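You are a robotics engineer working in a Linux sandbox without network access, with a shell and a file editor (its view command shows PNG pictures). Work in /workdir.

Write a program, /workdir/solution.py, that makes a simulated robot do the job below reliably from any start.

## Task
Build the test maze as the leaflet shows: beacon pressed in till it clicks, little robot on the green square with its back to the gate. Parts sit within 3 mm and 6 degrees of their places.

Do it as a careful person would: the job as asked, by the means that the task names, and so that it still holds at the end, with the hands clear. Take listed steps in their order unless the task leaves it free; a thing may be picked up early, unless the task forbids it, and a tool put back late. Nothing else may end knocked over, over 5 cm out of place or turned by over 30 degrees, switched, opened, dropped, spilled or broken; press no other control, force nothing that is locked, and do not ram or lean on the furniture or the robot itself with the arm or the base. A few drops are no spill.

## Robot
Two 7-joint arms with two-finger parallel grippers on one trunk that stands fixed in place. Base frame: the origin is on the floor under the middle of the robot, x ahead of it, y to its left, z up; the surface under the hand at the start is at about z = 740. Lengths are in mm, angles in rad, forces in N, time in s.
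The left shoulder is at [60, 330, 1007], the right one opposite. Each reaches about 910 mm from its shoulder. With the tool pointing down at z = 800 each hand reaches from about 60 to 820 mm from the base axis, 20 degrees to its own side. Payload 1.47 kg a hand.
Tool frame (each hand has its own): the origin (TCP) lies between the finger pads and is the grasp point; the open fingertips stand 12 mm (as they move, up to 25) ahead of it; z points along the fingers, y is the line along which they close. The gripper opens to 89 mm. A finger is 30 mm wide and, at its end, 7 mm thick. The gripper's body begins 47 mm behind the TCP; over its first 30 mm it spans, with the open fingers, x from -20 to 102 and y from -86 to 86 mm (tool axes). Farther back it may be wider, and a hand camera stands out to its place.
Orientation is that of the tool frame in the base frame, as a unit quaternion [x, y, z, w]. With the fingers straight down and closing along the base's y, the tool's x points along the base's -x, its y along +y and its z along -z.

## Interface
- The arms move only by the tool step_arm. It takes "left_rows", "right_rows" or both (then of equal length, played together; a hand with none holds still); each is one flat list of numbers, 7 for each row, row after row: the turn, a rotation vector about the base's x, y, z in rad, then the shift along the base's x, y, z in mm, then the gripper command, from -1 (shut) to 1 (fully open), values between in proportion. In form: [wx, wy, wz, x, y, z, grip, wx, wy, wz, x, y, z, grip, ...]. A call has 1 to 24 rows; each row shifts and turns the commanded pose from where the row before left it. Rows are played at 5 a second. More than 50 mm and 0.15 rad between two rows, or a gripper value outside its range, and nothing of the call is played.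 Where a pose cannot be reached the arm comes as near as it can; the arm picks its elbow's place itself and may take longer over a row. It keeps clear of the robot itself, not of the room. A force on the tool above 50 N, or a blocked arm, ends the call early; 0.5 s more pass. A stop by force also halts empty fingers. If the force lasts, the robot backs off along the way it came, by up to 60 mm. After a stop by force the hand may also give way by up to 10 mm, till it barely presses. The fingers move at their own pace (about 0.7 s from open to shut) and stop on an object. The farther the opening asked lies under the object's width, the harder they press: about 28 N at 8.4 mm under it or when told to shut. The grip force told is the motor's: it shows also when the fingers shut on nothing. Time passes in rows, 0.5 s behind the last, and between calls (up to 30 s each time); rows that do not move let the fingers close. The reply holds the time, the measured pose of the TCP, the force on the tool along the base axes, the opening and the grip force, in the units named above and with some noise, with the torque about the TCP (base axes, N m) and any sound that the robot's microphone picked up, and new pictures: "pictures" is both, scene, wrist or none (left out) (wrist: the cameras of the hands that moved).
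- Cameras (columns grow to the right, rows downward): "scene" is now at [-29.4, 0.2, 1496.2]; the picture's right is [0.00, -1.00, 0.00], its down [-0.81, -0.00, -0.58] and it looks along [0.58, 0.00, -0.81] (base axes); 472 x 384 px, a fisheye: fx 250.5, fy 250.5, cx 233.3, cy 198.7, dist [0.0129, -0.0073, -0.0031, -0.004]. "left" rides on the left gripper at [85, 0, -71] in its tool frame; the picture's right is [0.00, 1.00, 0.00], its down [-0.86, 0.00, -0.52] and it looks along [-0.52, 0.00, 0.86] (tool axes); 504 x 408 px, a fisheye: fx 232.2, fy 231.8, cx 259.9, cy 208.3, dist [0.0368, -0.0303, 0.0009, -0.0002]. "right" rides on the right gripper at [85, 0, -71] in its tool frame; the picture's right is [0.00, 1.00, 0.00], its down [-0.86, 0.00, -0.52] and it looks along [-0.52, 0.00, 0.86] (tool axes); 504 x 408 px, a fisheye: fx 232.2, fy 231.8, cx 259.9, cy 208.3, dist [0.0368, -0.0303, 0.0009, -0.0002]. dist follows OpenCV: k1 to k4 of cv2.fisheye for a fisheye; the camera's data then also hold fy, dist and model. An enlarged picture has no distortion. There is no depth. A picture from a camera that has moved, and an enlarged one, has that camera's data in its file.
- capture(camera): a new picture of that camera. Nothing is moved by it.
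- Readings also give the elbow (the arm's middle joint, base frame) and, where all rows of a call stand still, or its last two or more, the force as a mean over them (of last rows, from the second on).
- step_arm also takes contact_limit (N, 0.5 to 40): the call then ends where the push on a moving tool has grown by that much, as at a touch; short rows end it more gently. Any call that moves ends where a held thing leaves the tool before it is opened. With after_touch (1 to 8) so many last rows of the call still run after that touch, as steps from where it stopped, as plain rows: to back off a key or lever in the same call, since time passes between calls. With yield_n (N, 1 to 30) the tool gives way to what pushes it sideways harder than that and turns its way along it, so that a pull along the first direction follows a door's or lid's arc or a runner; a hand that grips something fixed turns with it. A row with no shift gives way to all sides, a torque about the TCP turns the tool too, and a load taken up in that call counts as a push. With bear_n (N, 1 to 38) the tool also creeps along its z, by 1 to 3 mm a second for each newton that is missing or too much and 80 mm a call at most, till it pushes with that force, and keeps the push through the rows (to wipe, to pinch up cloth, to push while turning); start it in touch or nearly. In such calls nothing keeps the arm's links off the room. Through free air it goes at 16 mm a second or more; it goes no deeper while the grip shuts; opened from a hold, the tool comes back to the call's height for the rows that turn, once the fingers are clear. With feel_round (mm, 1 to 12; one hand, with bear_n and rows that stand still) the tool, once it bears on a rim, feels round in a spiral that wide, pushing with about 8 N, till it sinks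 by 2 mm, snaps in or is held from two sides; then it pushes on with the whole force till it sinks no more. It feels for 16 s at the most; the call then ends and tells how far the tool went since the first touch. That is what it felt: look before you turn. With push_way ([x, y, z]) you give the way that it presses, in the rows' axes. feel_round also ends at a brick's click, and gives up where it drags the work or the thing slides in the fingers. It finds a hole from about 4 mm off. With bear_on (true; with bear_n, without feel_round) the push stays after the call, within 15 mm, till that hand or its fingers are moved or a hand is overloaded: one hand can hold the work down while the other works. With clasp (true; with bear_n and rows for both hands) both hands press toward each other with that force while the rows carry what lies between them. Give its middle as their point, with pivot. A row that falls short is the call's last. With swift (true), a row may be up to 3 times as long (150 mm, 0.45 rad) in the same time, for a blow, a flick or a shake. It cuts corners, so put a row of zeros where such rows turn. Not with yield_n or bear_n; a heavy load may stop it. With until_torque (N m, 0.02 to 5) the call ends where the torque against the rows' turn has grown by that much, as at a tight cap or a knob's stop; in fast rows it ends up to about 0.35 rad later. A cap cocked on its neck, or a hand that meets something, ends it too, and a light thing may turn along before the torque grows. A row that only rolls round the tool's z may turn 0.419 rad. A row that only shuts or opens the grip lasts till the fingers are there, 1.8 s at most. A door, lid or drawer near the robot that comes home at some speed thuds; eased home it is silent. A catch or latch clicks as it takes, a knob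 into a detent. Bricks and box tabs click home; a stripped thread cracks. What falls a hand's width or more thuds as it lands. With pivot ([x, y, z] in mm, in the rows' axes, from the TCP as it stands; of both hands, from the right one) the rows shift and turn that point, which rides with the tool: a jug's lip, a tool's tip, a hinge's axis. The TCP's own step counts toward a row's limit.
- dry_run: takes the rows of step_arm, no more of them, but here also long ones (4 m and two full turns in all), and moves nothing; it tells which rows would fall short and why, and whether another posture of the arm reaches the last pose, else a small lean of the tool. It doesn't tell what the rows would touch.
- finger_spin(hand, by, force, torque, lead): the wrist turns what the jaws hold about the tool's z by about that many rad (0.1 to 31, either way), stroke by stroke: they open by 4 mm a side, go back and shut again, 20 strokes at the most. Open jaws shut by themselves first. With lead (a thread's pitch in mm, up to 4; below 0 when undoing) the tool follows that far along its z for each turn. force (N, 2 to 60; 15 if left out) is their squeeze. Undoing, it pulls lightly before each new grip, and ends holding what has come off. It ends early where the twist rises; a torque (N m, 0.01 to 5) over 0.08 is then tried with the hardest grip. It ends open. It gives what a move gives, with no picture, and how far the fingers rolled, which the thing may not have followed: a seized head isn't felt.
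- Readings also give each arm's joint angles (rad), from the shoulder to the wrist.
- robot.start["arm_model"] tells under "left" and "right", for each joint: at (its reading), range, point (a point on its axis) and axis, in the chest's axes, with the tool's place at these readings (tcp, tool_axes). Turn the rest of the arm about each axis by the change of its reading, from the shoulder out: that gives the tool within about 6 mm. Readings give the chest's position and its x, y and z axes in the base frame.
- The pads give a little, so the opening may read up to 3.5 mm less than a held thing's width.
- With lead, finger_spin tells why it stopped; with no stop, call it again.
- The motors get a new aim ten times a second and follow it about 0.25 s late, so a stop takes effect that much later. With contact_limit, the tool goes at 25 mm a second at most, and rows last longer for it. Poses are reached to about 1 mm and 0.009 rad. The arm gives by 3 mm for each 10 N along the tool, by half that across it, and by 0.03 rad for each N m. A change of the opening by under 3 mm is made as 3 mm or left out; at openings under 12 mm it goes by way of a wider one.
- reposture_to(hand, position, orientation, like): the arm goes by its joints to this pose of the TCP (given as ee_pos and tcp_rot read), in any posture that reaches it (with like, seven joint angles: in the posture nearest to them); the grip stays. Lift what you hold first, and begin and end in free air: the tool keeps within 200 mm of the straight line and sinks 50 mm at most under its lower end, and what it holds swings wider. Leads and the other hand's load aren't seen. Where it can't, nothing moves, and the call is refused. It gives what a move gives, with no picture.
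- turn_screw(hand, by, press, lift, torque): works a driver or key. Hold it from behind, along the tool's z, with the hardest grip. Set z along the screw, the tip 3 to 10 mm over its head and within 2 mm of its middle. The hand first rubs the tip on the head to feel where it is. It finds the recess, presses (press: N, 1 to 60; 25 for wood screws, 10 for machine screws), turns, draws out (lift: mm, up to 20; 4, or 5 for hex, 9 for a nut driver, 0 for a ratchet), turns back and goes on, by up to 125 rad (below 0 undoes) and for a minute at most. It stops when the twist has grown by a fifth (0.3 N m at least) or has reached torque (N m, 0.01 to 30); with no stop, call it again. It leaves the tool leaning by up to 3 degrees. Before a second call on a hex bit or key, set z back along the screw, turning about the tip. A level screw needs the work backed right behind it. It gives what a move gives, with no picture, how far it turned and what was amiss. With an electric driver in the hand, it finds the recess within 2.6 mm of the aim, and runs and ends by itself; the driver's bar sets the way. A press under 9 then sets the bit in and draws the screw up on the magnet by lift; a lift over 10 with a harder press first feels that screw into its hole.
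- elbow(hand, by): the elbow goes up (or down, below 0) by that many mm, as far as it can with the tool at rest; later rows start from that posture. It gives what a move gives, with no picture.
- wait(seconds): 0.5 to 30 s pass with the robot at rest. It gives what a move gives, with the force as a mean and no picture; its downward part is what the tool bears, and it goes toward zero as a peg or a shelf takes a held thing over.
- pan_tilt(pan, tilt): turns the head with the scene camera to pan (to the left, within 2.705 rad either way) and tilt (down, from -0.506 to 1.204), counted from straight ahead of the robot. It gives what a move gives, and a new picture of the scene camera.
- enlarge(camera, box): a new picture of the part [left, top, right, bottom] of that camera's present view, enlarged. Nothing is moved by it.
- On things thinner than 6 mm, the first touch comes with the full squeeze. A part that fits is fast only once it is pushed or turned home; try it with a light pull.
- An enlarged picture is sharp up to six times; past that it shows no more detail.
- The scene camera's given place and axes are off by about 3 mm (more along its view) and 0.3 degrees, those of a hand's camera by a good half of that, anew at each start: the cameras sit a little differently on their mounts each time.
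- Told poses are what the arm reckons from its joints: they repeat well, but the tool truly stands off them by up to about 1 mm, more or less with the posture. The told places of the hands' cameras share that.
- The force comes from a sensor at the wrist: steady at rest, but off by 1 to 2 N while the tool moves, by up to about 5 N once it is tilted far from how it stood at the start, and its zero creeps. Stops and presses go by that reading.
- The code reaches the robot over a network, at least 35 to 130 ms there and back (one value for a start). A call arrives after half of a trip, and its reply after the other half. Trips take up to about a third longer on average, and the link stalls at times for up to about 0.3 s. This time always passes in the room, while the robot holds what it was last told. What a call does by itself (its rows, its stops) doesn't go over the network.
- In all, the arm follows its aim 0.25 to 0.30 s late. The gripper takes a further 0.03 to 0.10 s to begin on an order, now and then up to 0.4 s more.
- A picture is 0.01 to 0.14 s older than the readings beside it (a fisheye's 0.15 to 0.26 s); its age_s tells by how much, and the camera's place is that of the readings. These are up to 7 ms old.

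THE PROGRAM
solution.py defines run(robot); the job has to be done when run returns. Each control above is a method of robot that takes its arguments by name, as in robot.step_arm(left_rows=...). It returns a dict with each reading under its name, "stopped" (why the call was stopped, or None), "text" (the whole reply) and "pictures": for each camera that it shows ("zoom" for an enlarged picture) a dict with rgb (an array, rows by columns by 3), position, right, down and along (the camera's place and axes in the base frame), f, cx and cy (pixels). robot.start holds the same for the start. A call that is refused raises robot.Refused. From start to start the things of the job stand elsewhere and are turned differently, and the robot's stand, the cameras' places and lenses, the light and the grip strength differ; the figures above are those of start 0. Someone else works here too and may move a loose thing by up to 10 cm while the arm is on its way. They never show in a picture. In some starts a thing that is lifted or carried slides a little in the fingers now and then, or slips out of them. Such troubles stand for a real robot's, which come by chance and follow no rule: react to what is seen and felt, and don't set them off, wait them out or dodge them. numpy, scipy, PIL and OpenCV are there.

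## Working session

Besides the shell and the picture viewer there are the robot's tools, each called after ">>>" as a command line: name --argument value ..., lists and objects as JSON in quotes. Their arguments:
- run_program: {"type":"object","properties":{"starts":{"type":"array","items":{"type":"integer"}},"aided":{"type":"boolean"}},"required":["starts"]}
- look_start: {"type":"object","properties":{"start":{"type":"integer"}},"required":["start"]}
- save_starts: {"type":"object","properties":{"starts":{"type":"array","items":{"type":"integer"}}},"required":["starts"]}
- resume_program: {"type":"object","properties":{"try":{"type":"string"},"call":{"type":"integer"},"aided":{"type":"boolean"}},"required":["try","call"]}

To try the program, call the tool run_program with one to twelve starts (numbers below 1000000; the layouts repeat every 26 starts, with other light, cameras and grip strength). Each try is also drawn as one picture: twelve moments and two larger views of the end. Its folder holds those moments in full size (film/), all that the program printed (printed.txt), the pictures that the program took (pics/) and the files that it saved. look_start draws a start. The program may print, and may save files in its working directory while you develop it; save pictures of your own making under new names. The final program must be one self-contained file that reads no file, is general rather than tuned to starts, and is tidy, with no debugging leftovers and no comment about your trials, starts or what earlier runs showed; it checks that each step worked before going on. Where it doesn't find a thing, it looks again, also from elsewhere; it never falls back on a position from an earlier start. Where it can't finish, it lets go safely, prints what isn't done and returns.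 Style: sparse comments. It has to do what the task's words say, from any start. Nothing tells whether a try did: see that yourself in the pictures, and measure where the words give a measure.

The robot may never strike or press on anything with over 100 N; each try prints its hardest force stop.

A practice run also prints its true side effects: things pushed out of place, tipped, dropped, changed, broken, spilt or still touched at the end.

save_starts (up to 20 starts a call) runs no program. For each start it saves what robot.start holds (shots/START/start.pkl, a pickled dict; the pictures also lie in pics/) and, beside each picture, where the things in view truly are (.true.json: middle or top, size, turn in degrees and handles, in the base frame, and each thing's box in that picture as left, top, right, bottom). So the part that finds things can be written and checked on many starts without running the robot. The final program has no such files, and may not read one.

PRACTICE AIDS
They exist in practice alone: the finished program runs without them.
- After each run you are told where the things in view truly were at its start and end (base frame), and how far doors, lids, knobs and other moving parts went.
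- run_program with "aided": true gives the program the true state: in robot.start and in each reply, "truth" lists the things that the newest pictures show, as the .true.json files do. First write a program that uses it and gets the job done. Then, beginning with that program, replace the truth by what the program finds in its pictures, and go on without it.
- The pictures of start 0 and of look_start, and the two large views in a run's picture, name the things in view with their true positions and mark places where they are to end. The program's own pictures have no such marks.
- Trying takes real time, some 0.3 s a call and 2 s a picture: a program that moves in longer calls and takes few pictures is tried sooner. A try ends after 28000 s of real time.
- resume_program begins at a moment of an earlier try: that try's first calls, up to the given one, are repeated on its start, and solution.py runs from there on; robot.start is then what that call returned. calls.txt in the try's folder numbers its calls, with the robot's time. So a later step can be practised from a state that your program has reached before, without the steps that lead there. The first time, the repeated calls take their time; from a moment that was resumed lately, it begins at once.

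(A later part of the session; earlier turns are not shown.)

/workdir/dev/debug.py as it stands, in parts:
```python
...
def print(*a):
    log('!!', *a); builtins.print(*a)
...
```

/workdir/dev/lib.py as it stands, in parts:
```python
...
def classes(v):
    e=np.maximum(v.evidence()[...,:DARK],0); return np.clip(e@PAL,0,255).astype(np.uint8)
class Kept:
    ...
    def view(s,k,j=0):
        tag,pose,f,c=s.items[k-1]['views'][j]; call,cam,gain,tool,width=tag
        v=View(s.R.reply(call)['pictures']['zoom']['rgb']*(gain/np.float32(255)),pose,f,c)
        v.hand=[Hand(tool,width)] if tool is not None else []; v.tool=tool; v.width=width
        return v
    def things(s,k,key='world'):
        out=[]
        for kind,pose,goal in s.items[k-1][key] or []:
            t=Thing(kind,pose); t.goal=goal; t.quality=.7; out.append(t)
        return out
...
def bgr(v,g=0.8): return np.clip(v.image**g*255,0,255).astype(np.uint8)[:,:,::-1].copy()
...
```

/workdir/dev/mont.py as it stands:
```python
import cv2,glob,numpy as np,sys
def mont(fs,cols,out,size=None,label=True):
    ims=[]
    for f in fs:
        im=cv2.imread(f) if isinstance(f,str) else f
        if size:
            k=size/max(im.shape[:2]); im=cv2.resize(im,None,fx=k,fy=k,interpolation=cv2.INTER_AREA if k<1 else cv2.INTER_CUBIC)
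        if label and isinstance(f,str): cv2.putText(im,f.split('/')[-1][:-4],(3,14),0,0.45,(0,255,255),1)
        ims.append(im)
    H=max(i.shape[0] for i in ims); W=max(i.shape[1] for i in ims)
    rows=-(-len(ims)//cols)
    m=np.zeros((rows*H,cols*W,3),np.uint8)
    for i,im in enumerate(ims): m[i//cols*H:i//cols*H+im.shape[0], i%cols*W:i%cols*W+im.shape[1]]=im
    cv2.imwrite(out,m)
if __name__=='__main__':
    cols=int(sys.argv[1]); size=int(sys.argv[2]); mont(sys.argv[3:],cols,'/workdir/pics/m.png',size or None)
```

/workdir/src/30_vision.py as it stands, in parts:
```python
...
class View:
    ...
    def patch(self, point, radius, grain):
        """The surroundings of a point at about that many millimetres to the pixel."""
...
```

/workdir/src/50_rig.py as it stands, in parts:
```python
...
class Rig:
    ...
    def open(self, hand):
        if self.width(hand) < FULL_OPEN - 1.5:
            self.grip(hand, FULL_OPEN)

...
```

```bash
cd /workdir && sed -n 1,340p src/70_job.py
```

```text
# ---------------------------------------------------------------- the job

WALLS = [((0, 1), (1, 1)), ((2, 0), (2, 1)), ((2, 1), (2, 2)), ((1, 2), (2, 2)), ((1, 2), (1, 3)), ((2, 3), (2, 4))]
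# How far each part goes down into the board or between its posts.
ENTRY = {'post': PEG, 'beacon': PEG, 'wall': HEIGHT, 'gate': HEIGHT, 'robot': 0.0}
# A wall's way into its grooves: shift toward the leading end, height over the posts, and that end's dip in degrees.
DIP = ((-1.5, 5.5, 4.5), (-1.5, 0.3, 4.5), (1.5, 0.3, 4.5), (1.5, -2.3, 0), (0, -5, 0))
MOST_MOVES, MOST_SETBACKS = 120, 12


def steps_of(walls):
    """The leaflet's steps: the kind of part, and its places in the board's frame from left to right."""
    slots = sorted((slot(*link) for link in walls), key=lambda pose: -pose[1, 3])
    return [('post', [frame(node(*n)) for n in sorted(HOLES, key=lambda n: n[1])]), ('beacon', [frame(SOCKET)]),
            ('wall', slots[:3]), ('wall', slots[3:]), ('robot', [frame(START + 0.7 * X)]), ('gate', [slot(*GATEWAY)])]


def spot_of(goal):
    return round(goal[0, 3]), round(goal[1, 3])


class Job:
    def __init__(self, robot):
        self.rig, self.Refused = Rig(robot), robot.Refused
        self.parked = {hand: arm.postures(pointing_down((230, 480 * arm.side, 1120), 90 * arm.side)[None])[0][0]
                       for hand, arm in self.rig.arms.items()}
        self.steps = steps_of(WALLS)
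        self.scene = self.planner = self.load = self.unsure_of = None
        self.calibrated, self.presses = set(), collections.Counter()
        self.surveyed = self.clicked = self.doubt = self.reviewed = False

    # ------------------------------------------------------------ moving

    def body(self, hand):
        """The hand and its load as boxes in the tool's frame."""
        boxes, halves = hand_boxes(self.rig.width(hand))
        if self.load and self.load.hand == hand:
            shape = SHAPES[self.load.kind]
            return np.vstack([boxes, inverse(self.load.grasp) @ shape.boxes]), np.vstack([halves, shape.halves])
        return boxes, halves

    def travel(self, hand, joints):
        """Brings an arm to a posture through free air, with the other arm out of the way."""
        for other in HANDS:
            if other != hand:
                self.park(other)
        self.go(hand, joints)

    def park(self, hand):
        if apart(self.rig.tool(hand), self.rig.arms[hand].tool(self.parked[hand])) > 20:
            self.go(hand, self.parked[hand])

    def go(self, hand, joints):
        self.rise(hand)
        for attempt in range(4):
            try:
                start = self.rig.joints(hand)
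                for posture in self.planner.path(hand, start, joints, self.body(hand), self.scene.things(), not attempt):
                    stopped = self.rig.reposture(hand, posture)
                    self.check_load()
                    if stopped:
                        raise Trouble('the arm was stopped on its way')
                return
            except self.Refused as refusal:
                log('refused', refusal)
                self.rise(hand, extra=60 * (attempt + 1))
        raise Trouble('the arm refuses the way')

    def carry(self, tool):
        """Brings the load over a pose of the tool: low and straight if the arm can, else by its joints."""
        rig, hand = self.rig, self.load.hand
        self.rise(hand)
        end = self.planner.hover(hand, tool, self.load.width, self.load)
        for track in self.planner.tracks(hand, rig.joints(hand), end, tool, self.body(hand), self.scene.things()):
            if rig.can_trace(hand, np.vstack([track, tool[None]])):
                stopped = rig.trace(hand, track, 22)
                self.check_load()
                log('  carried', stopped, apart(track[-1], rig.tool(hand)), rig.joints(hand) - end)
                if stopped:
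                    raise Trouble('the arm was stopped on its way')
                if apart(track[-1], rig.tool(hand)) < 5:
                    return
                break
            log('  dry run fails')
        log('  by joints')
        self.go(hand, end)
        rig.rest(hand, 2)
        self.check_load()

    def settle(self, hand, pose, **options):
        """Moves straight to a pose."""
        for _ in range(3):
            stopped = self.rig.glide(hand, pose, **options)
            self.check_load()
            if stopped:
                raise Trouble('the hand met something')
            if apart(pose, self.rig.aims[hand]) < 0.2:
                return
        raise Trouble('the hand fell short')

    def push(self, hand, *poses, limit, pace):
        """Moves through poses until a touch, and eases off there. Says whether it was stopped."""
        stopped = self.rig.glide(hand, *poses, pace=pace, contact_limit=limit)
        self.check_load()
        self.rig.ease(hand)
        return bool(stopped)

    def descend(self, hand, pose, limit=8.0, pace=5.0):
        """Goes over a pose and down to it along the pads, until a touch. Gives how far it stays short."""
        rig, up = self.rig, way_up(pose)
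        over = shifted(pose, up * max((rig.aims[hand] - pose)[2, 3], 0) / up[2])
        if apart(over, rig.aims[hand]) > 0.3:
            self.settle(hand, over, pace=10)
        for _ in range(3):
            before = rig.aims[hand]
            stopped = self.push(hand, pose, limit=limit, pace=pace)
            short = (rig.aims[hand] - pose)[2, 3]
            if not stopped or short < 4 or (before - rig.aims[hand])[2, 3] < 1.5:
                break
        log('  descend', bool(stopped), (rig.tool(hand) - pose)[:3, 3])
        return short

    def bear_down(self, hand, most):
        """Pushes down, harder step by step and making up for the arm's give aside. Says whether it clicked."""
        rig = self.rig
        spot, free, clicks = rig.tool(hand), rig.force(hand), rig.clicks
        for _ in range(16):
            force = rig.force(hand) - free
            if rig.clicks > clicks or force[2] > most or (spot - rig.tool(hand))[2, 3] > 12:
                break
            aside = ((spot - rig.tool(hand))[:3, 3] + 0.4 * force) * (1, 1, 0)
            rig.shift(hand, aside - 2.5 * Z, contact_limit=20)
            log('  bear', (rig.tool(hand) - spot)[:3, 3], rig.force(hand) - free, (rig.aims[hand] - spot)[:3, 3])
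        rig.ease(hand)
        self.check_load()
        return rig.clicks > clicks

    def rise(self, hand, pace=12.0, extra=0.0):
        """Lifts the hand, along its pads, until it and its load are above all that is low."""
        for _ in range(4):
            tool, (boxes, halves) = self.rig.tool(hand), self.body(hand)
            lack, up = self.planner.clear_level(self.load) + extra - bottoms(tool @ boxes, halves).min(), way_up(tool)
            if lack < 5:
                return
            self.rig.shift(hand, up * lack / up[2], pace=pace)
            self.check_load()
        if lack > 20:
            raise Trouble('the hand could not rise')

    def check_load(self):
        if self.load and self.rig.width(self.load.hand) < self.rig.openings[self.load.hand] + 2:
            kind, self.unsure_of, self.load = self.load.kind, self.held()[0].middle, None
            raise Trouble(f'the {kind} slipped out')

    # ------------------------------------------------------------ looking

    def tiles(self, camera, xs, ys, level):
        return [self.rig.look(camera, combinations(x, y, (level - 10, level + 30)))
                for x in zip(xs, xs[1:]) for y in zip(ys, ys[1:])]

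    def tiled(self, camera, xs, ys, level):
        return mosaic(self.tiles(camera, xs, ys, level), level, (xs[0], xs[-1]), (min(ys), max(ys)), 0.85)

    def overview(self):
        """The whole table from the head, with both arms aside."""
        self.rig.aim_head(RNG.uniform(-0.1, 0.1) * self.doubt, 0.8)
        view = self.tiled('scene', (270, 560, 960), np.linspace(-640, 640, 5), 750)
        self.rig.gains['scene'] *= balance(view)
        return view

    def hold_camera(self, hand, eye):
        """Brings a hand's camera to about this place, looking down and outward."""
        options = combinations((0, -30, -60, -100, -150, -220), (0, -40), (0, 15, 22, 30, 38))
        tools = turn(Y, -options[:, 2]) @ pointing_down((0, 0, 0), 90 * self.rig.arms[hand].side)
        tools[:, :3, 3] = eye + options[:, :2] @ [X, Z] - (tools @ self.rig.mounts[hand])[:, :3, 3]
        joints, cost = self.planner.reach(hand, tools, self.scene.things(), 0)
        boxes, halves = hand_boxes(FULL_OPEN)
        cost += unless(clearance(tools[:, None] @ boxes, halves, self.scene.things(), 20.0) > 19, 0)
        if not np.isfinite(cost).any():
            raise Trouble('a view is out of reach')
        self.travel(hand, joints[(cost + options @ (-1 / 100, -1 / 170, 1 / 35)).argmin()])
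        self.rig.grip(hand, FULL_OPEN)

    def overlook(self, hand, eye, xs):
        """One side of the table from a hand's camera."""
        self.hold_camera(hand, eye)
        if hand not in self.calibrated and self.rig.calibrate(hand):
            self.calibrated.add(hand)
        view = self.tiled(hand, xs, self.rig.arms[hand].side * np.array((-60, 160, 380, 620)), self.scene.table + 10)
        view.mark(self.scene.fixtures + view.hand)
        self.rig.gains[hand] *= balance(view)
        view.known[:] = 0
        return view

    def find_board(self):
        for hand in HANDS:
            self.rig.reposture(hand, self.parked[hand])
        view = self.overview()
        grid = combinations(range(470, 780, 7), range(-231, 232, 7), [740 + SLAB], range(-12, 13, 3))
        board = locate('board', [view], frame(grid[:, :3]) @ turn(Z, grid[:, 3]), (3, 3, 0.1, 0.02, 0.02, 1))
        if board is None:
            raise Trouble('the board is not to be seen')
        self.scene = Scene(board)
        self.scene.find_edges(view)
        self.scene.find_fixtures([view])
        self.planner = Planner(self.rig.arms, self.scene, self.parked)
        return view

    def survey(self):
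        """Finds the fixtures and all loose parts afresh, from the head and from both hands."""
        overview = None if self.scene else self.find_board()
        scene, views = self.scene, []
        x, y, _ = scene.board.pose[:3, 3]
        elsewhere = RNG.uniform(-1, 1, 3) * (50, 90, 30) * (overview is None)
        for hand in HANDS:
            side = y / 2 + 160 * self.rig.arms[hand].side
            for eye, xs in (((x + 100, side, 440), (400, 680, 960)), ((440, side, 400), (260, 600))):
                views.append(self.overlook(hand, eye + elsewhere + scene.table * Z, xs))
        if overview is None:
            self.park(HANDS[-1])
            overview = self.overview()
        views = [overview] + views
        boards = [scene.follow_board([view], search=8) for view in views]
        sure = [board for board in boards[1::2] if board is not None]
        if not sure:
            raise Trouble('the board does not show well')
        scene.move_board(levelled(np.mean(sure, 0)))
        scene.table = scene.board.pose[2, 3] - SLAB
        for view, board in zip(views, boards):
            if board is not None:
                view.pose = scene.board.pose @ inverse(board) @ view.pose
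        scene.parts = scene.placed()
        scene.find_fixtures([views[0], views[1], views[3]])
        scene.discover(views)
        self.surveyed = True
        keep('survey', views, scene)
        log('survey', scene.board.pose[:3, 3], [f.kind for f in scene.fixtures], [(str(p), round(float(lean(p.pose))), round(float(p.quality), 2)) for p in scene.loose()])

    def inspect(self, hand, point, radius):
        view = self.rig.look(hand, around(point, radius, 40))
        keep('before', [view], self.scene, self.held(), draw=False, point=point, radius=radius)
        self.scene.update(view, point, radius, self.held())
        keep('inspect', [view], self.scene, self.held())

    def look_round(self, point):
        """Goes to see what lies round a point."""
        point = np.r_[point[:2], self.scene.table + SLAB]
        hand = HANDS[int(point[1] < 0)]
        self.hold_camera(hand, point + (0, -70 * self.rig.arms[hand].side, 270) + RNG.uniform(-40, 40, 3) * (1, 1, 0))
        for radius in (170, 80):
            self.inspect(hand, point, radius)

    def sight_board(self, views):
        board = self.scene.follow_board(views, self.held())
        if board is not None:
            self.scene.move_board(board)

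    def review(self):
        """Looks over the maze from either side. A part that isn't as it was left counts as loose again."""
        scene, unseen = self.scene, self.scene.placed()
        x, y, z = scene.board.pose[:3, 3]
        for hand in HANDS:
            if unseen:
                self.hold_camera(hand, np.array([x - 150, y + 10 * self.rig.arms[hand].side, z + 270]))
                views = self.tiles(hand, x + np.array([-140, 0, 140]), y + np.array([-180, 0, 180]), z + 10)
                self.sight_board(views)
                unseen = [part for part in unseen if not scene.seated(part, part.goal, views)]
                keep('review', views, scene)
        for part in unseen:
            part.goal = None
        self.doubt, self.reviewed = False, True

    def held(self):
        if not self.load:
            return []
        return [Thing(self.load.kind, self.rig.tool(self.load.hand) @ inverse(self.load.grasp))]

    def measure_load(self):
        """Corrects the grasp by how the part shows between the fingers. Gives the view, if it showed well."""
        move, part, tool = self.load, self.held()[0], self.rig.tool(self.load.hand)
        view = self.rig.look(move.hand, around(part.middle, part.shape.radius + 8, part.shape.radius + 4))
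        pose, share = fit_held(part, view, tool[:3, :3], self.scene.things())
        shift, twist = difference(pose, part.pose)
        log('  load', shift @ tool[:3, :3], np.degrees(twist @ tool[:3, :3]), '%.2f' % share)
        keep('load', [view], None, [Thing(part.kind, pose)], [part], self.scene)
        if share < 0.35:
            return None
        move.grasp = inverse(pose) @ tool
        return view

    # ------------------------------------------------------------ taking and setting down

    def find_again(self, kind, pose):
        """The loose part of a kind that is at about this pose, if there is one."""
        for part in self.scene.loose(kind):
            off, turned = misfit(kind, part.pose, pose)
            if off < 10 and turned < 9:
                part.pose = nearest_twin(kind, part.pose, pose)
                return part
        if kind in self.scene.lacking():
            self.unsure_of = pose[:3, 3]
        return None

    def take(self, part, move):
        """Looks at a part from close by and takes it. Says whether it was where the move has it."""
        rig, hand, planned = self.rig, move.hand, part.pose
        part.misses.append(move.tool_at(planned))
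        self.travel(hand, self.planner.hover(hand, move.tool_at(planned), FULL_OPEN))
        part.misses.pop()
        rig.grip(hand, FULL_OPEN)
        for radius in (120, part.shape.radius + 15):
            self.inspect(hand, part.middle, radius)
            part = self.find_again(move.kind, planned)
            if part is None:
                return False
            log('  seen', (part.pose - planned)[:3, 3], np.degrees(difference(part.pose, planned)[1]), '%.2f' % part.quality)
            tool, others = move.tool_at(part.pose), self.scene.things(part)
            (gap,), (cost,) = self.planner.room(tool[None], move.width, others, WIDE_GAPS if move.swing else OPEN_GAPS)
            if not np.isfinite(cost + self.planner.table_cost(tool[None], move.width)[0]):
                return False
            if radius > 100:
                self.come_near(hand, tool)
        try:
            rig.grip(hand, move.width + 2 * gap)
            short = self.descend(hand, tool, 5, 4)
            if short > 3:
                raise Trouble(f'the fingers met something at the {part}')
            if short > 0.1:
                rig.shift(hand, way_up(tool))
            offset = (inverse(tool) @ rig.tool(hand))[:3, 3]
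            rig.grip(hand, max(move.width - 10, 0))
            log('  grip', rig.width(hand), rig.force(hand))
            if not move.width - 4 < rig.width(hand) < move.width + 2:
                raise Trouble(f'the grasp of the {part} failed')
        except Trouble:
            part.misses.append(tool)
            rig.grip(hand, move.width + 2 * gap)
            raise
        self.doubt |= self.scene.on_board(part)
        self.scene.parts.remove(part)
```

```bash
cd /workdir && sed -n 340,700p src/70_job.py; cat dev/debug.py dev/wrap.py dev/mk.sh
```

```text
        self.scene.parts.remove(part)
        self.load = move
        move.grasp = move.grasp @ frame(offset * (1, 0, 1))
        self.rise(hand, 6)
        return True

    def come_near(self, hand, tool):
        """Lowers the open hand toward a pose as far as it stays well clear of everything."""
        boxes, halves = hand_boxes(FULL_OPEN)
        swept = [np.concatenate(pair) for pair in zip((boxes, halves), boxes_of((span(16), span(45), (-50, 25))))]
        up = way_up(tool)
        poses = shifted(tool, up * np.arange(10, (self.rig.aims[hand] - tool)[2, 3], 5)[:, None] / up[2])
        free = clearance(poses[:, None] @ swept[0], swept[1], self.scene.things(), 10, 110 * up) > 7
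        if free.any() and self.descend(hand, poses[free.argmax()]) > 1:
            raise Trouble('the hand met something')

    def let_go(self):
        """Opens the fingers as far as there is room, and rises. Gives the part as it was left."""
        move, part, rig = self.load, self.held()[0], self.rig
        (gap,), _ = self.planner.room(rig.tool(move.hand)[None], move.width, self.scene.things(), RELEASE_GAPS)
        self.load = None
        rig.grip(move.hand, move.width + 2 * max(gap, RELEASE_GAPS[-1][0]))
        log('  release', gap, rig.width(move.hand))
        self.scene.parts.append(part)
        self.rise(move.hand, 8)
        rig.open(move.hand)
        return part

    def set_down(self):
        """Lowers the load onto the table, if its spot is still free."""
        move, scene = self.load, self.scene
        spot = Thing(move.kind, move.target).middle
        self.inspect(move.hand, spot, 90)
        known = self.measure_load()
        tool = move.target @ move.grasp
        free = min(part_clearance(move.kind, move.target[None], scene.parts)[0],
                   clearance((tool @ self.body(move.hand)[0])[None], self.body(move.hand)[1], scene.parts)[0]) > 3
        if not free or (self.descend(move.hand, shifted(tool, 8 * Z), 5) > 2 and known):
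            self.planner.taken.append(spot)
            raise Trouble(f'something is in the way of the {move.kind}')
        self.measure_load()
        self.descend(move.hand, shifted(move.target @ move.grasp, -5 * Z), 3, 1)

    def put(self):
        move, hand, self.reviewed = self.load, self.load.hand, False
        self.carry(move.target @ move.grasp)
        if move.goal is None:
            self.set_down()
            self.inspect(hand, self.let_go().middle, 90)
        else:
            clicks = self.rig.clicks
            self.insert()
            if move.kind == 'beacon':
                self.clicked = self.rig.clicks > clicks or self.bear_down(hand, 25)
            self.presses[spot_of(move.goal)] = 0
            self.check_place(hand, self.let_go(), move.goal)

    def unload(self):
        self.rise(self.load.hand)
        self.load = self.planner.unloading(self.load, self.held()[0].pose, self.scene.things())
        self.put()

    # ------------------------------------------------------------ fitting parts in

    def aim(self):
        """Holds the load just over its place, by what the hand's camera shows of both."""
        move, rig = self.load, self.rig
        for _ in range(5):
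            wide = rig.look(move.hand, around((self.scene.board.pose @ move.goal)[:3, 3] + 15 * Z, 130, 20))
            close = self.measure_load()
            if close is None:
                raise Trouble(f'the {move.kind} does not show well in the hand')
            self.sight_board([wide, close])
            keep('aim', [wide], None, [self.scene.board] + self.held(), (), self.scene)
            seated = self.scene.board.pose @ move.goal @ move.grasp
            if not np.isfinite(self.planner.room(seated[None], move.width, self.scene.things(), RELEASE_GAPS)[1][0]):
                raise Trouble(f'the {move.kind} sits badly in the hand')
            pose = shifted(seated, (ENTRY[move.kind] + 5) * Z)
            log(' aim', (pose - rig.aims[move.hand])[:3, 3], np.degrees(difference(pose, rig.aims[move.hand])[1]))
            if apart(pose, rig.aims[move.hand]) < 3:
                self.settle(move.hand, pose)
                return
            if (pose - rig.aims[move.hand])[2, 3] > 0:
                self.settle(move.hand, pose, pace=5)
            elif self.descend(move.hand, pose) > 2:
                rig.shift(move.hand, 10 * Z)
        raise Trouble(f'the {move.kind} could not be held over its place')

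    def proud(self):
        """How far the load stands above its place."""
        return (self.held()[0].pose - self.scene.board.pose @ self.load.goal)[2, 3]

    def lower(self, limit):
        """Lowers the load straight into its place, until it bears."""
        hand = self.load.hand
        stopped = self.push(hand, shifted(self.rig.aims[hand], -(self.proud() + 3 + limit / 2) * Z), limit=limit, pace=2)
        log(' seat', limit, (self.held()[0].pose - self.scene.board.pose @ self.load.goal)[:3, 3], self.rig.force(hand), stopped)

    def plug_in(self, bias):
        """Puts a peg into its hole, feeling for the hole if it lands on the rim. Says whether it is in."""
        hand = self.load.hand
        if bias:
            self.rig.shift(hand, 2.5 * bias * unit(np.cross(self.rig.tool(hand)[:3, 1], Z)))
        self.lower(9)
        if self.proud() > 4:
            self.rig.rest(hand, 2, bear_n=12, feel_round=4, push_way=[0, 0, -1])
            self.check_load()
            self.measure_load()
            log(' felt', (self.held()[0].pose - self.scene.board.pose @ self.load.goal)[:3, 3])
        return self.proud() < 4

    def slot_in(self, bias):
        """Dips one end of a wall into its groove, then levels the other into its own. Says whether it is in."""
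        move = self.load
        top = self.scene.board.pose @ move.goal @ frame(HEIGHT * Z)
        end = 1 if (abs(apply(move.goal, PITCH / 2 * X[None])[0, :2]) < (PITCH, 1.5 * PITCH)).all() else -1
        way = [top @ frame((bias + shift * end, 0, z)) @ turn(Y, dip * end) @ move.grasp for shift, z, dip in DIP]
        self.push(move.hand, *way, limit=9, pace=1.5)
        self.measure_load()
        log(' dip', bias, end, (self.held()[0].pose - top)[:3, 3], lean(self.held()[0].pose), self.rig.force(move.hand))
        if self.proud() > HEIGHT - 3 or lean(self.held()[0].pose) > 3:
            return False
        for limit in (8, 13):
            if self.proud() > 2:
                self.lower(limit)
        return self.proud() < HEIGHT - 8

    def insert(self):
        """Brings the load into its place, and tries anew where it catches."""
        move = self.load
        for bias in (0, 1.5, -1.5, 0):
            self.aim()
            if move.kind == 'robot':
                self.lower(3)
                done = self.proud() < 2.5
            else:
                done = self.plug_in(bias) if ENTRY[move.kind] == PEG else self.slot_in(bias)
            if done:
                return
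            self.doubt |= self.proud() < ENTRY[move.kind] - 3
            self.rig.shift(move.hand, (ENTRY[move.kind] + 5 - self.proud()) * Z, pace=3)
            self.check_load()
        raise Trouble(f'the {move.kind} does not go in')

    def check_place(self, hand, part, goal):
        """Notes a part as placed if the hand's camera shows it there."""
        wide = self.rig.look(hand, around(part.middle, 130, 20))
        close = self.rig.look(hand, around(part.middle, part.shape.radius + 15, part.shape.radius))
        self.sight_board([wide, close])
        keep('placed', [close], None, [Thing(part.kind, self.scene.board.pose @ goal)], (), self.scene)
        if self.scene.seated(part, goal, [close]):
            part.goal, part.pose = goal, self.scene.board.pose @ goal
        else:
            part.goal = None
            self.scene.update(wide, part.middle, 90)

    def standing_in(self, kind, goal):
        """The part that stands in a place, home or not, if there is one."""
        place = self.scene.board.pose @ goal
        for part in self.scene.parts:
            if part.kind == kind and misfit(kind, part.pose, place)[1] < 8:
                offset = part.middle - apply(place, part.shape.middle[None])[0]
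                if norm(offset[:2]) < 4 and -3 < offset[2] < max(ENTRY[kind] - 2, 3):
                    return part
        return None

    def is_home(self, part):
        return part.goal is not None and (part.kind != 'beacon' or self.clicked)

    def press_home(self, kind, goal):
        """Looks at a part that stands in its place and, unless it is home, presses on it with the shut fingers."""
        rig, planner, part = self.rig, self.planner, self.standing_in(kind, goal)
        self.presses[spot_of(goal)] += 1
        place, others = self.scene.board.pose @ goal, self.scene.things(part)
        top = part.shape.corners[:, 2].max() * Z
        yaws, tilts = combinations(range(0, 360, 30), (0, -10, 10, -20, 20)).T
        tools = place @ pointing_down(top, yaws) @ turn(Y, tilts) @ frame(-fingertip(0) * Z)
        costs = np.array([planner.reach(hand, tools, others, 70)[1] for hand in HANDS]) + (tilts / 12) ** 2
        costs += planner.room(tools, 0, others, RELEASE_GAPS)[1]
        if not np.isfinite(costs).any():
            raise Trouble(f'the {kind} cannot be pressed')
        k, i = np.unravel_index(costs.argmin(), costs.shape)
        hand = HANDS[k]
        self.travel(hand, planner.hover(hand, tools[i], FULL_OPEN))
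        rig.grip(hand, FULL_OPEN)
        self.check_place(hand, part, goal)
        part = self.standing_in(kind, goal)
        if part and self.is_home(part):
            self.presses[spot_of(goal)] = 0
        if part is None or self.is_home(part) or kind == 'robot':
            return
        tool = self.scene.board.pose @ goal @ inverse(place) @ tools[i]
        rig.grip(hand, 0)
        self.descend(hand, shifted(tool, (max((part.pose - place)[2, 3], 0) + 6) * Z))
        self.push(hand, shifted(tool, -10 * Z), limit=6, pace=1.5)
        if kind == 'beacon':
            self.clicked |= self.bear_down(hand, 35)
        else:
            self.bear_down(hand, 12)
        log(' press', (rig.tool(hand) - tool)[:3, 3], rig.force(hand), self.clicked)
        self.rise(hand)
        rig.open(hand)
        self.check_place(hand, part, goal)

    # ------------------------------------------------------------ the order of work

    def open_places(self, step):
        kind, goals = step
        return [goal for goal in goals if spot_of(goal) not in [spot_of(part.goal) for part in self.scene.placed(kind)]]

    def aside(self, part):
        others = self.scene.things(part)
        picks, rests = self.planner.picks(part, others), STANDING[part.kind] + LYING[part.kind]
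        return self.planner.set_asides(part.kind, picks, others, rests)[:1]

    def choose(self, step):
        """The part to move next for a step, and how."""
        scene, kind = self.scene, step[0]
        strays = [part for part in scene.loose() if scene.on_board(part)]
        for part in strays:
            moves = self.aside(part) if part.kind != kind else []
            if moves:
                return part, moves
        parts = sorted(scene.loose(kind), key=lambda part: -part.middle[1])
        for group in ([part for part in parts if part in strays], parts):
            plans = []
            for stops, part in itertools.product((0, 2), group):
                others, rank = scene.things(part), parts.index(part)
                places = [scene.board.pose @ goal for goal in self.open_places(step)]
                free = part_clearance(kind, np.array(places), [p for p in scene.loose() if p is not part], sweep=80 * Z) > 2
                places = list(itertools.compress(places, free))
                if places:
                    moves, cost = self.planner.route(part, places[min(rank, len(places) - 1)], others, stops)
                    if moves:
                        moves[-1].goal = inverse(scene.board.pose) @ moves[-1].target
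                        plans.append((cost + 3 * (rank >= len(places)), part, moves))
                        if plans[-1][0] < GOOD_MOVE + stops * EXTRA_MOVE:
                            break
            if plans:
                return min(plans, key=lambda plan: plan[0])[1:]
        for part in sorted(scene.loose(), key=lambda p: min([norm(p.middle - q.middle) for q in parts if q is not p] + [999])):
            if any(0 < norm(part.middle - other.middle) < 150 for other in parts):
                moves = self.aside(part)
                if moves:
                    return part, moves
        if parts:
            self.unsure_of = RNG.choice(parts + strays).middle
        raise Trouble(f'no way was found to bring a {kind}')

    def unfinished(self):
        """The kind and the place of a part that stands in its place but isn't known to be home."""
        for kind, goals in self.steps:
            for goal in goals:
                part = self.standing_in(kind, goal)
                if part and not self.is_home(part) and self.presses[spot_of(goal)] < 2:
                    return kind, goal
        return None

    def advance(self):
        """Does the next thing that is due. Says whether there was any."""
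        if self.load:
            self.unload()
        elif not self.surveyed:
            self.survey()
        elif self.unsure_of is not None:
            point, self.unsure_of = self.unsure_of, None
            self.look_round(point)
            self.surveyed = not self.scene.lacking()
        elif self.doubt:
            self.review()
        elif self.unfinished():
            self.press_home(*self.unfinished())
        elif any(map(self.open_places, self.steps)):
            step = next(filter(self.open_places, self.steps))
            if not self.scene.loose(step[0]):
                self.surveyed = False
                raise Trouble(f'a {step[0]} is not to be seen')
            part, moves = self.choose(step)
            log('MOVE', part, round(lean(part.pose)), [(m.hand, int(m.width), int(m.swing), round(float(m.cost), 1)) for m in moves], self.rig.now['clock'])
            if self.take(part, moves[0]):
                self.put()
        elif not self.reviewed:
            self.review()
        else:
            return False
        return True

    def build(self):
        best, setbacks = 0, 0
        for _ in range(MOST_MOVES):
            try:
                if not self.advance():
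                    return
            except (Trouble, self.Refused) as trouble:
                print(f'{str(trouble).capitalize()}.')
                setbacks += 1
                self.doubt = True
                self.surveyed &= setbacks % 4 > 0
            if self.scene and len(self.scene.placed()) > best:
                best, setbacks = len(self.scene.placed()), 0
            if setbacks > MOST_SETBACKS:
                return

    def leave(self):
        """Sets down what is still held, takes the hands away and tells what isn't done."""
        if self.scene is None:
            print('Nothing is built.')
            return
        for action in (self.unload, self.drop_low):
            if self.load:
                with contextlib.suppress(Trouble, self.Refused):
                    action()
        for hand in HANDS:
            with contextlib.suppress(Trouble, self.Refused):
                self.park(hand)
        missing = [f'{len(self.open_places(step))} x {step[0]}' for step in self.steps if self.open_places(step)]
        if missing:
            print('Not in place: ' + ', '.join(missing) + '.')
        if not self.clicked:
            print('The beacon was not heard to click.')

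    def drop_low(self):
        hand, part = self.load.hand, self.held()[0]
        self.descend(hand, shifted(self.rig.aims[hand], (self.scene.table - lowest(part.kind, part.pose)) * Z), 3, 2)
        self.let_go()


def run(robot):
    job = Job(robot)
    try:
        job.build()
    finally:
        job.leave()


np.set_printoptions(precision=2, suppress=True, linewidth=200)
KEPT = []
MOST_SETBACKS = 5
import builtins
def log(*a):
    with open('debug.txt', 'a') as f: builtins.print(*a, file=f)
def print(*a):
    log('!!', *a); builtins.print(*a)
_look = Rig.look
def _tagged(self, camera, points):
    view = _look(self, camera, points)
    view.tag = (CALLS[0], camera, self.gains[camera].copy(), self.tool(camera) if camera in HANDS else None, self.width(camera) if camera in HANDS else None)
    return view
Rig.look = _tagged
CALLS = [0]
def keep(name, views, scene=None, extra=(), before=(), world=None, draw=True, **more):
    things = (scene.things() if scene else []) + list(extra)
    flat = lambda ts: [(t.kind, t.pose, t.goal) for t in ts]
    KEPT.append(dict(name=name, views=[(getattr(v, 'tag', None), v.pose, v.focal, v.centre) for v in views], extra=flat(extra), before=flat(before),
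                     world=flat((world or scene).things()) if (world or scene) else None, call=CALLS[0], **more))
    if not draw: return
    for j, view in enumerate(views):
        im = np.clip(view.image ** 0.7 * 255, 0, 255).astype(np.uint8)[:, :, ::-1].copy()
        for t in things:
            e = t.shape.edges[outline(t.shape.edges, apply(inverse(t.pose), view.eye[None]))[0]]
            e = e[in_sight(t.shape, t.pose, e[:, :3], view, [o for o in things if o is not t])]
            for u, v in view.project(apply(t.pose, e[:, :3])):
                cv2.circle(im, (int(round(u * 8)), int(round(v * 8))), 6, (0, 255, 0), -1, cv2.LINE_AA, 3)
        cv2.imwrite('k%03d_%s%s.jpg' % (len(KEPT), name, j or ''), im)
    log('   [k%03d %s c%d]' % (len(KEPT), name, CALLS[0]))


_run = run
def run(robot):
    import pickle, time
    calls = []
    class Logged:
        start = robot.start
        Refused = robot.Refused
        def __getattr__(self, name):
            def f(**kw):
                CALLS[0] = len(calls)
                try:
                    r = getattr(robot, name)(**kw)
                except robot.Refused as e:
                    calls.append((name, kw, str(e))); raise
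                calls.append((name, kw, slim(r)))
                for line in r['text'].split('\n'):
                    if name != 'enlarge' and 'every row' not in line and not line.startswith(('clock', 'left', 'right', 'chest', 'head')) and 'as was asked' not in line:
                        log('      >>', line[:150])
                return r
            return f
    def slim(r):
        r = dict(r)
        r['pictures'] = {c: {k: v for k, v in p.items() if k != 'rgb'} for c, p in (r.get('pictures') or {}).items()}
        return r
    calls.append(('start', {}, slim(robot.start)))
    t = time.time(); c = time.process_time()
    try:
        _run(Logged())
    except Exception:
        import traceback; log(traceback.format_exc()); print(traceback.format_exc()[-350:])
    finally:
        pickle.dump(calls, open('log.pkl', 'wb'))
        pickle.dump(KEPT, open('kept.pkl', 'wb'))
        print('real %.0f cpu %.0f calls %d clock %.0f' % (time.time() - t, time.process_time() - c, len(calls), [l[2] for l in calls if isinstance(l[2], dict) and 'clock' in l[2]][-1]['clock']))
#!/bin/sh
cd /workdir && cat src/*.py dev/debug.py $1 dev/wrap.py > solution.py && python3 -m pyflakes solution.py 2>/dev/null | head; python3 -c "import ast;ast.parse(open('/workdir/solution.py').read())"
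```

```bash
cd /workdir && cat dev/lib.py dev/acc.py dev/ed.py; ls runs | tail -20; grep -v '^   \[k\|  board\|  descend\|  load\|  seen\|  carried\| aim \|  grip\|  release\|  fits\| placed' runs/025_start63/debug.txt | cut -c1-260 | tail -50
```

```text
import glob,sys,json,pickle,time,os
sys.path.insert(0,'/workdir/dev')
exec(''.join(open(f).read() for f in sorted(glob.glob('/workdir/src/*.py'))))
from mont import mont
np.set_printoptions(precision=2,suppress=True,linewidth=170)
def loadpic(f):
    d=json.load(open(f[:-4]+'.json'))
    d={k:(np.array(v) if isinstance(v,list) else v) for k,v in d.items()}
    d['rgb']=cv2.imread(f)[:,:,::-1].copy()
    return d
def asview(p,gain=(1.12,1,0.95)):
    R=Rotation.from_matrix(np.array([p['right'],p['down'],p['along']]).T).as_matrix()
    return View((p['rgb']/255*np.array(gain)).astype(np.float32),frame(p['position'],R),p['f'],(p['cx'],p['cy']))
def draw(view,things,k=1,gamma=0.8,others=(),col=(0,255,0)):
    im=np.clip(view.image**gamma*255,0,255).astype(np.uint8)[:,:,::-1]
    im=cv2.resize(im,None,fx=k,fy=k,interpolation=cv2.INTER_CUBIC if k>1 else cv2.INTER_AREA).copy()
    for t in things:
        e=t.shape.edges[outline(t.shape.edges,apply(inverse(t.pose),view.eye[None]))[0]]
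        e=e[in_sight(t.shape,t.pose,e[:,:3],view,others)]
        for u,v in (view.project(apply(t.pose,e[:,:3]))+0.5)*k-0.5:
            cv2.circle(im,(int(round(u*8)),int(round(v*8))),8 if k>=1.5 else 4,col,-1,cv2.LINE_AA,3)
    return im
def truthpose(t):
    kind={'maze post':'post','maze wall':'wall','green gate':'gate','little robot':'robot'}.get(t['name'],t['name'])
    return kind,np.array(t['centre']),t['yaw'],t['tilt']
class Replay:
    """Plays a logged run back; raises StopIteration-like error at divergence."""
    class Refused(Exception): pass
    class Diverged(BaseException): pass
    def __init__(s,d,strict=True):
        s.d=d; s.log=pickle.load(open(d+'/log.pkl','rb')); s.i=0; s.strict=strict
        nums=sorted({int(os.path.basename(f).split('_')[0]) for f in glob.glob(d+'/pics/*.png')})
        s.num=dict(zip([i for i,l in enumerate(s.log) if isinstance(l[2],dict) and l[2]['pictures']],nums))
        s.start=s.reply(0)
    def reply(s,i):
        r=s.log[i][2]
        if isinstance(r,str): raise s.Refused(r)
        r=dict(r); r['pictures']={c:dict(p,rgb=cv2.imread(f'{s.d}/pics/{s.num[i]:03d}_{c}.png')[:,:,::-1].copy()) for c,p in r['pictures'].items()}
        return r
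    def __getattr__(s,name):
        def f(**kw):
            s.i+=1
            if s.i>=len(s.log) or s.log[s.i][0]!=name: raise s.Diverged(f'call {s.i}: {name}')
            return s.reply(s.i)
        return f
def truth_of(layout):
    out={}
    for f in glob.glob(f'/workdir/shots/{layout}/pics/*.true.json'):
        d=json.load(open(f)); d=d if isinstance(d,list) else d.get('things',d)
        for t in d: out[(t['name'],tuple(t['centre']))]=t
    return list(out.values())
def survey_views(d):
    R=Replay(d); rig=Rig(R); out={'scene':[],'left':[],'right':[]}; done=set()
    while R.i+1<len(R.log):
        name,kw,_=R.log[R.i+1]
        if name=='enlarge':
            cam=kw['camera']
            if cam in HANDS and cam not in done: rig.calibrate(cam); done.add(cam); continue
            out[cam].append(rig.look(cam,np.zeros((1,3))))
        elif name=='pan_tilt': rig.aim_head(0,0)
        else: rig.call(name,**kw)
    s=int(d.split('start')[1])%26
    ph=[t for t in truth_of(s) if 'holder' in t['name']][0]; c=ph['centre']
    B=frame((c[0]+15,c[1]-300,755) if ph['name']=='post holder' else (c[0],c[1]+300,755))
    return out,B,s
SURVEYS=['/workdir/runs/010_start0']+sorted(glob.glob('/workdir/runs/011_*'))
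def stored(s):
    L,B=pickle.load(open(f'/workdir/dev/sv{s}.pkl','rb')); ms=[]
    for im,pose,f,c,valid,hands in L:
        m=View(im.astype(np.float32),pose,f,c,valid.astype(np.float32)); m.hand=[Hand(h,88.8) for h in hands]; ms.append(m)
    return ms,B
PAL=np.array([(200,200,200),(0,0,255),(0,200,0),(0,255,255),(0,128,255),(255,80,0),(30,70,120)],np.float32)
def classes(v):
    e=np.maximum(v.evidence()[...,:DARK],0); return np.clip(e@PAL,0,255).astype(np.uint8)
class Kept:
    def __init__(s,d):
        s.d=d if d.startswith('/') else glob.glob('/workdir/runs/'+d+'*')[0]; s.items=pickle.load(open(s.d+'/kept.pkl','rb')); s.R=Replay(s.d)
    def view(s,k,j=0):
        tag,pose,f,c=s.items[k-1]['views'][j]; call,cam,gain,tool,width=tag
        v=View(s.R.reply(call)['pictures']['zoom']['rgb']*(gain/np.float32(255)),pose,f,c)
        v.hand=[Hand(tool,width)] if tool is not None else []; v.tool=tool; v.width=width
        return v
    def things(s,k,key='world'):
        out=[]
        for kind,pose,goal in s.items[k-1][key] or []:
            t=Thing(kind,pose); t.goal=goal; t.quality=.7; out.append(t)
        return out
    def scene(s,k):
        th=s.things(k); sc=Scene(th[0]); sc.fixtures=[t for t in th if t.kind not in PARTS]; sc.parts=[t for t in th if t.kind in PARTS]
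        return sc
def bgr(v,g=0.8): return np.clip(v.image**g*255,0,255).astype(np.uint8)[:,:,::-1].copy()
def log(*a): pass
def keep(*a,**k): pass
def replay_survey(d):
    """The five survey mosaics of a run, with the job."""
    global keep
    got=[]
    def keep(name,views,*a,**k): got.append(views)
    job=Job(Replay('/workdir/runs/'+d)); job.survey(job.find_board()); return job,got[0]
exec(open('/workdir/dev/lib.py').read())
want=sys.argv[2].split(',')
for d in sorted(glob.glob('/workdir/runs/'+sys.argv[1]+'*')):
    K=Kept(d); L=K.R.log
    th=[t for t in L[0][2]['truth'] if 'holder' in t['name']][0]; c=th['centre']
    B=np.array((c[0]+16,c[1]-300,755) if th['name']=='post holder' else (c[0]+1,c[1]+300,755))
    for k,it in enumerate(K.items,1):
        if it['name']=='aim' and it['extra'][1][0] in want:
            kind,pose,_=it['extra'][1]; t=Thing(kind,pose); board=it['extra'][0][1]
            tr=[truthpose(x) for x in L[it['call']][2].get('truth') or []]
            tr=[x for x in tr if x[0]==kind and norm(x[1]-t.middle)<15]
            tool=it['views'][0][0][3]; eye=it['views'][0][1][:3,3]
            print(d[-7:],k,kind,'held err',(t.middle-tr[0][1]).round(1) if tr else None,'tilt',round(float(lean(pose)),1),tr[0][3] if tr else None,'board err',(board[:3,3]-B).round(1),'sight',unit(t.middle-eye).round(1),'z %.0f'%t.middle[2])
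def sub(p,*pairs):
    p='/workdir/src/'+p if not p.startswith('/') else p
    s=open(p).read()
    for a,b in pairs:
        assert s.count(a)==1,(p,a,s.count(a))
        s=s.replace(a,b)
    open(p,'w').write(s)
def between(p,a,b,new):
    p='/workdir/src/'+p if not p.startswith('/') else p
    s=open(p).read(); i=s.index(a); j=s.index(b,i) if b else len(s)
    open(p,'w').write(s[:i]+new+s[j:])
019_start0
019_start1
019_start3
020_start0
021_start0
022_start0
023_start1
024_start52
024_start53
024_start54
024_start55
024_start56
024_start57
025_start58
025_start59
025_start60
025_start61
025_start62
025_start63
025_start64
 seat 9 [0.09 0.24 7.29] [-0.4  0.2  0.2] True
      >> the left tool went since the first touch: [-1.6, 1.6, 0.3]
      >> stopped in row 2 (left hand): it sank and bears again, or is held from two sides; the commanded pose is now the measured one
 felt [0.09 0.48 0.2 ]
MOVE post at [443, 80, 762] 0 [('right', 16, 0, 0.3)] 267.7
 seat 9 [-0.08  0.27 -0.15] [-0.2  0.   0.3] True
MOVE beacon at [440, 233, 751] 90 [('right', 24, 0, 6.9)] 317.0
  by joints
 seat 9 [ 1.    0.05 -0.83] [0.  0.3 1.3] True
  bear [ 0.   0.1 -0.1] [-1.8 -1.2  3.8] [ 0.   0.  -2.5]
  bear [-0.2  0.  -0.2] [-1.4 -0.5  5.7] [-0.7 -0.6 -5. ]
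  bear [-0.3  0.  -0.3] [-2.4 -1.   8. ] [-1.1 -0.8 -7.5]
  bear [ 0.2  0.2 -0.5] [-3.4 -1.5 11.5] [ -1.8  -1.2 -10. ]
  bear [-0.4 -0.1 -0.7] [-1.4 -0.1 12.5] [ -3.4  -2.  -12.5]
      >> heard: snap
  bear [-0.4  0.  -1.7] [-3.  -0.9 15.1] [ -3.6  -1.9 -15. ]
MOVE wall at [375, -203, 757] 0 [('left', 10, 0, 1.6)] 369.4
 dip 0 1 [-0.33  0.13 -5.04] 0.09872937094485659 [-0.2 -0.1  0.1]
 seat 8 [ 0.56  0.14 -0.44] [-0.1 -0.5  0.5] True
MOVE wall at [691, -316, 757] 0 [('right', 10, 0, 0.4)] 422.9
 dip 0 1 [ 0.22  0.15 -5.31] 0.3730723928707897 [-0.1 -0.1 -0.1]
 seat 8 [ 0.48  0.69 -0.1 ] [-0.2 -0.1  0.6] True
MOVE wall at [589, -325, 757] 0 [('right', 10, 0, 0.3)] 475.2
 dip 0 1 [ 0.22  0.23 -4.35] 0.2749737300882246 [-0.1  0.   0.2]
 seat 8 [0.74 0.54 0.05] [-0.2  0.1  0.8] True
MOVE wall at [412, -452, 757] 0 [('right', 10, 0, 0.4)] 524.3
 dip 0 1 [ 0.09  0.05 -5.03] 0.4054796067674002 [0.1 0.1 0. ]
 seat 8 [0.39 0.62 0.28] [-0.3 -0.1  0.7] True
MOVE wall at [643, -532, 757] 0 [('right', 10, 0, 0.3)] 570.3
 dip 0 1 [ 0.09 -0.16 -4.2 ] 0.44122264711016945 [ 0.2  0.1 -0.2]
 seat 8 [ 0.12 -0.26 -0.2 ] [0.  0.1 0.5] True
MOVE wall at [876, -441, 757] 0 [('right', 74, 0, 2.1), ('right', 10, 0, 0.4)] 620.3
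MOVE wall at [376, 149, 758] 6 [('right', 10, 0, 0.5)] 668.5
 dip 0 1 [ 0.12 -0.06 -5.07] 0.15311170358014975 [ 0.2  0.  -0.2]
 seat 8 [ 0.55  0.18 -1.07] [0.1 0.  0.4] True
MOVE robot at [376, -21, 765] 0 [('left', 24, 0, 0.5)] 721.3
MOVE robot at [381, -23, 772] 35 [('left', 24, 0, 1.4)] 734.7
MOVE robot at [376, -21, 765] 0 [('left', 24, 0, 0.5)] 745.9
!! A view is out of reach.
!! A robot is not to be seen.
survey [ 616.6  -100.4   754.39] ['board', 'leaflet', 'wall holder', 'post holder'] [('gate at [507, -320, 745]', 90, 0.84), ('robot at [376, -22, 766]', 0, 0.67)]
MOVE robot at [376, -22, 766] 0 [('left', 24, 0, 0.6)] 809.8
!! A view is out of reach.
!! A robot is not to be seen.
survey [ 616.36 -100.39  754.8 ] ['board', 'leaflet', 'wall holder', 'post holder'] [('gate at [506, -320, 745]', 90, 0.82), ('robot at [376, -21, 766]', 0, 0.69)]
MOVE robot at [376, -21, 766] 0 [('left', 24, 0, 0.6)] 869.2
!! A view is out of reach.
!! A robot is not to be seen.
!! Not in place: 1 x robot, 1 x gate.
!! real 745 cpu 109 calls 588 clock 895
```

```bash
cd /workdir && export OMP_NUM_THREADS=1 && ls runs/025_start63/ | grep -E 'k1(3[3-9]|4[0-9])' | head -30; cat > /tmp/a.py <<'E'
exec(open('/workdir/dev/lib.py').read())
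K=Kept('025_start63')
ims=[]
for k,it in enumerate(K.items,1):
    if k>=132 and it['name']=='before':
        v=K.view(k); r=[t for t in K.things(k) if t.kind=='robot']
        if not r: continue
        p=v.patch(np.array([376,-21,765.]),55,0.2)
        if p is None: continue
        im=np.hstack([bgr(p,0.5),classes(p)]); cv2.imwrite(f'/tmp/r{k}.png',im); ims.append(f'/tmp/r{k}.png'); print(k,it['point'],it['radius'],v.eye)
print(ims)
os.system('python3 dev/mont.py 2 700 '+' '.join(ims[:6]))
E
python3 /tmp/a.py
```

```text
k133_aim.jpg
k134_load.jpg
k135_placed.jpg
k137_inspect.jpg
k139_inspect.jpg
k141_inspect.jpg
k143_inspect.jpg
k145_inspect.jpg
k146_review.jpg
k146_review1.jpg
k146_review2.jpg
k146_review3.jpg
k147_survey.jpg
k147_survey1.jpg
k147_survey2.jpg
k147_survey3.jpg
k147_survey4.jpg
k148_review.jpg
k148_review1.jpg
k148_review2.jpg
k148_review3.jpg
136 [375.99 -21.04 765.14] 120 [306.56   4.11 938.53]
138 [374.57 -21.02 765.14] 52.64319327581017 [305.36   4.11 907.33]
140 [381.1  -23.39 772.28] 120 [395.37 -29.91 969.6 ]
142 [375.74 -20.99 765.31] 120 [309.79   2.45 938.35]
144 [374.76 -21.41 765.  ] 52.64319327581017 [308.29   2.35 907.15]
149 [375.62 -21.8  765.87] 120 [309.57   1.31 939.64]
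151 [374.76 -20.91 765.36] 52.64319327581017 [308.61   3.18 908.1 ]
156 [375.74 -21.16 766.03] 120 [310.44   2.89 939.19]
158 [374.57 -21.   765.66] 52.64319327581017 [308.67   3.43 907.59]
['/tmp/r136.png', '/tmp/r138.png', '/tmp/r140.png', '/tmp/r142.png', '/tmp/r144.png', '/tmp/r149.png', '/tmp/r151.png', '/tmp/r156.png', '/tmp/r158.png']
```

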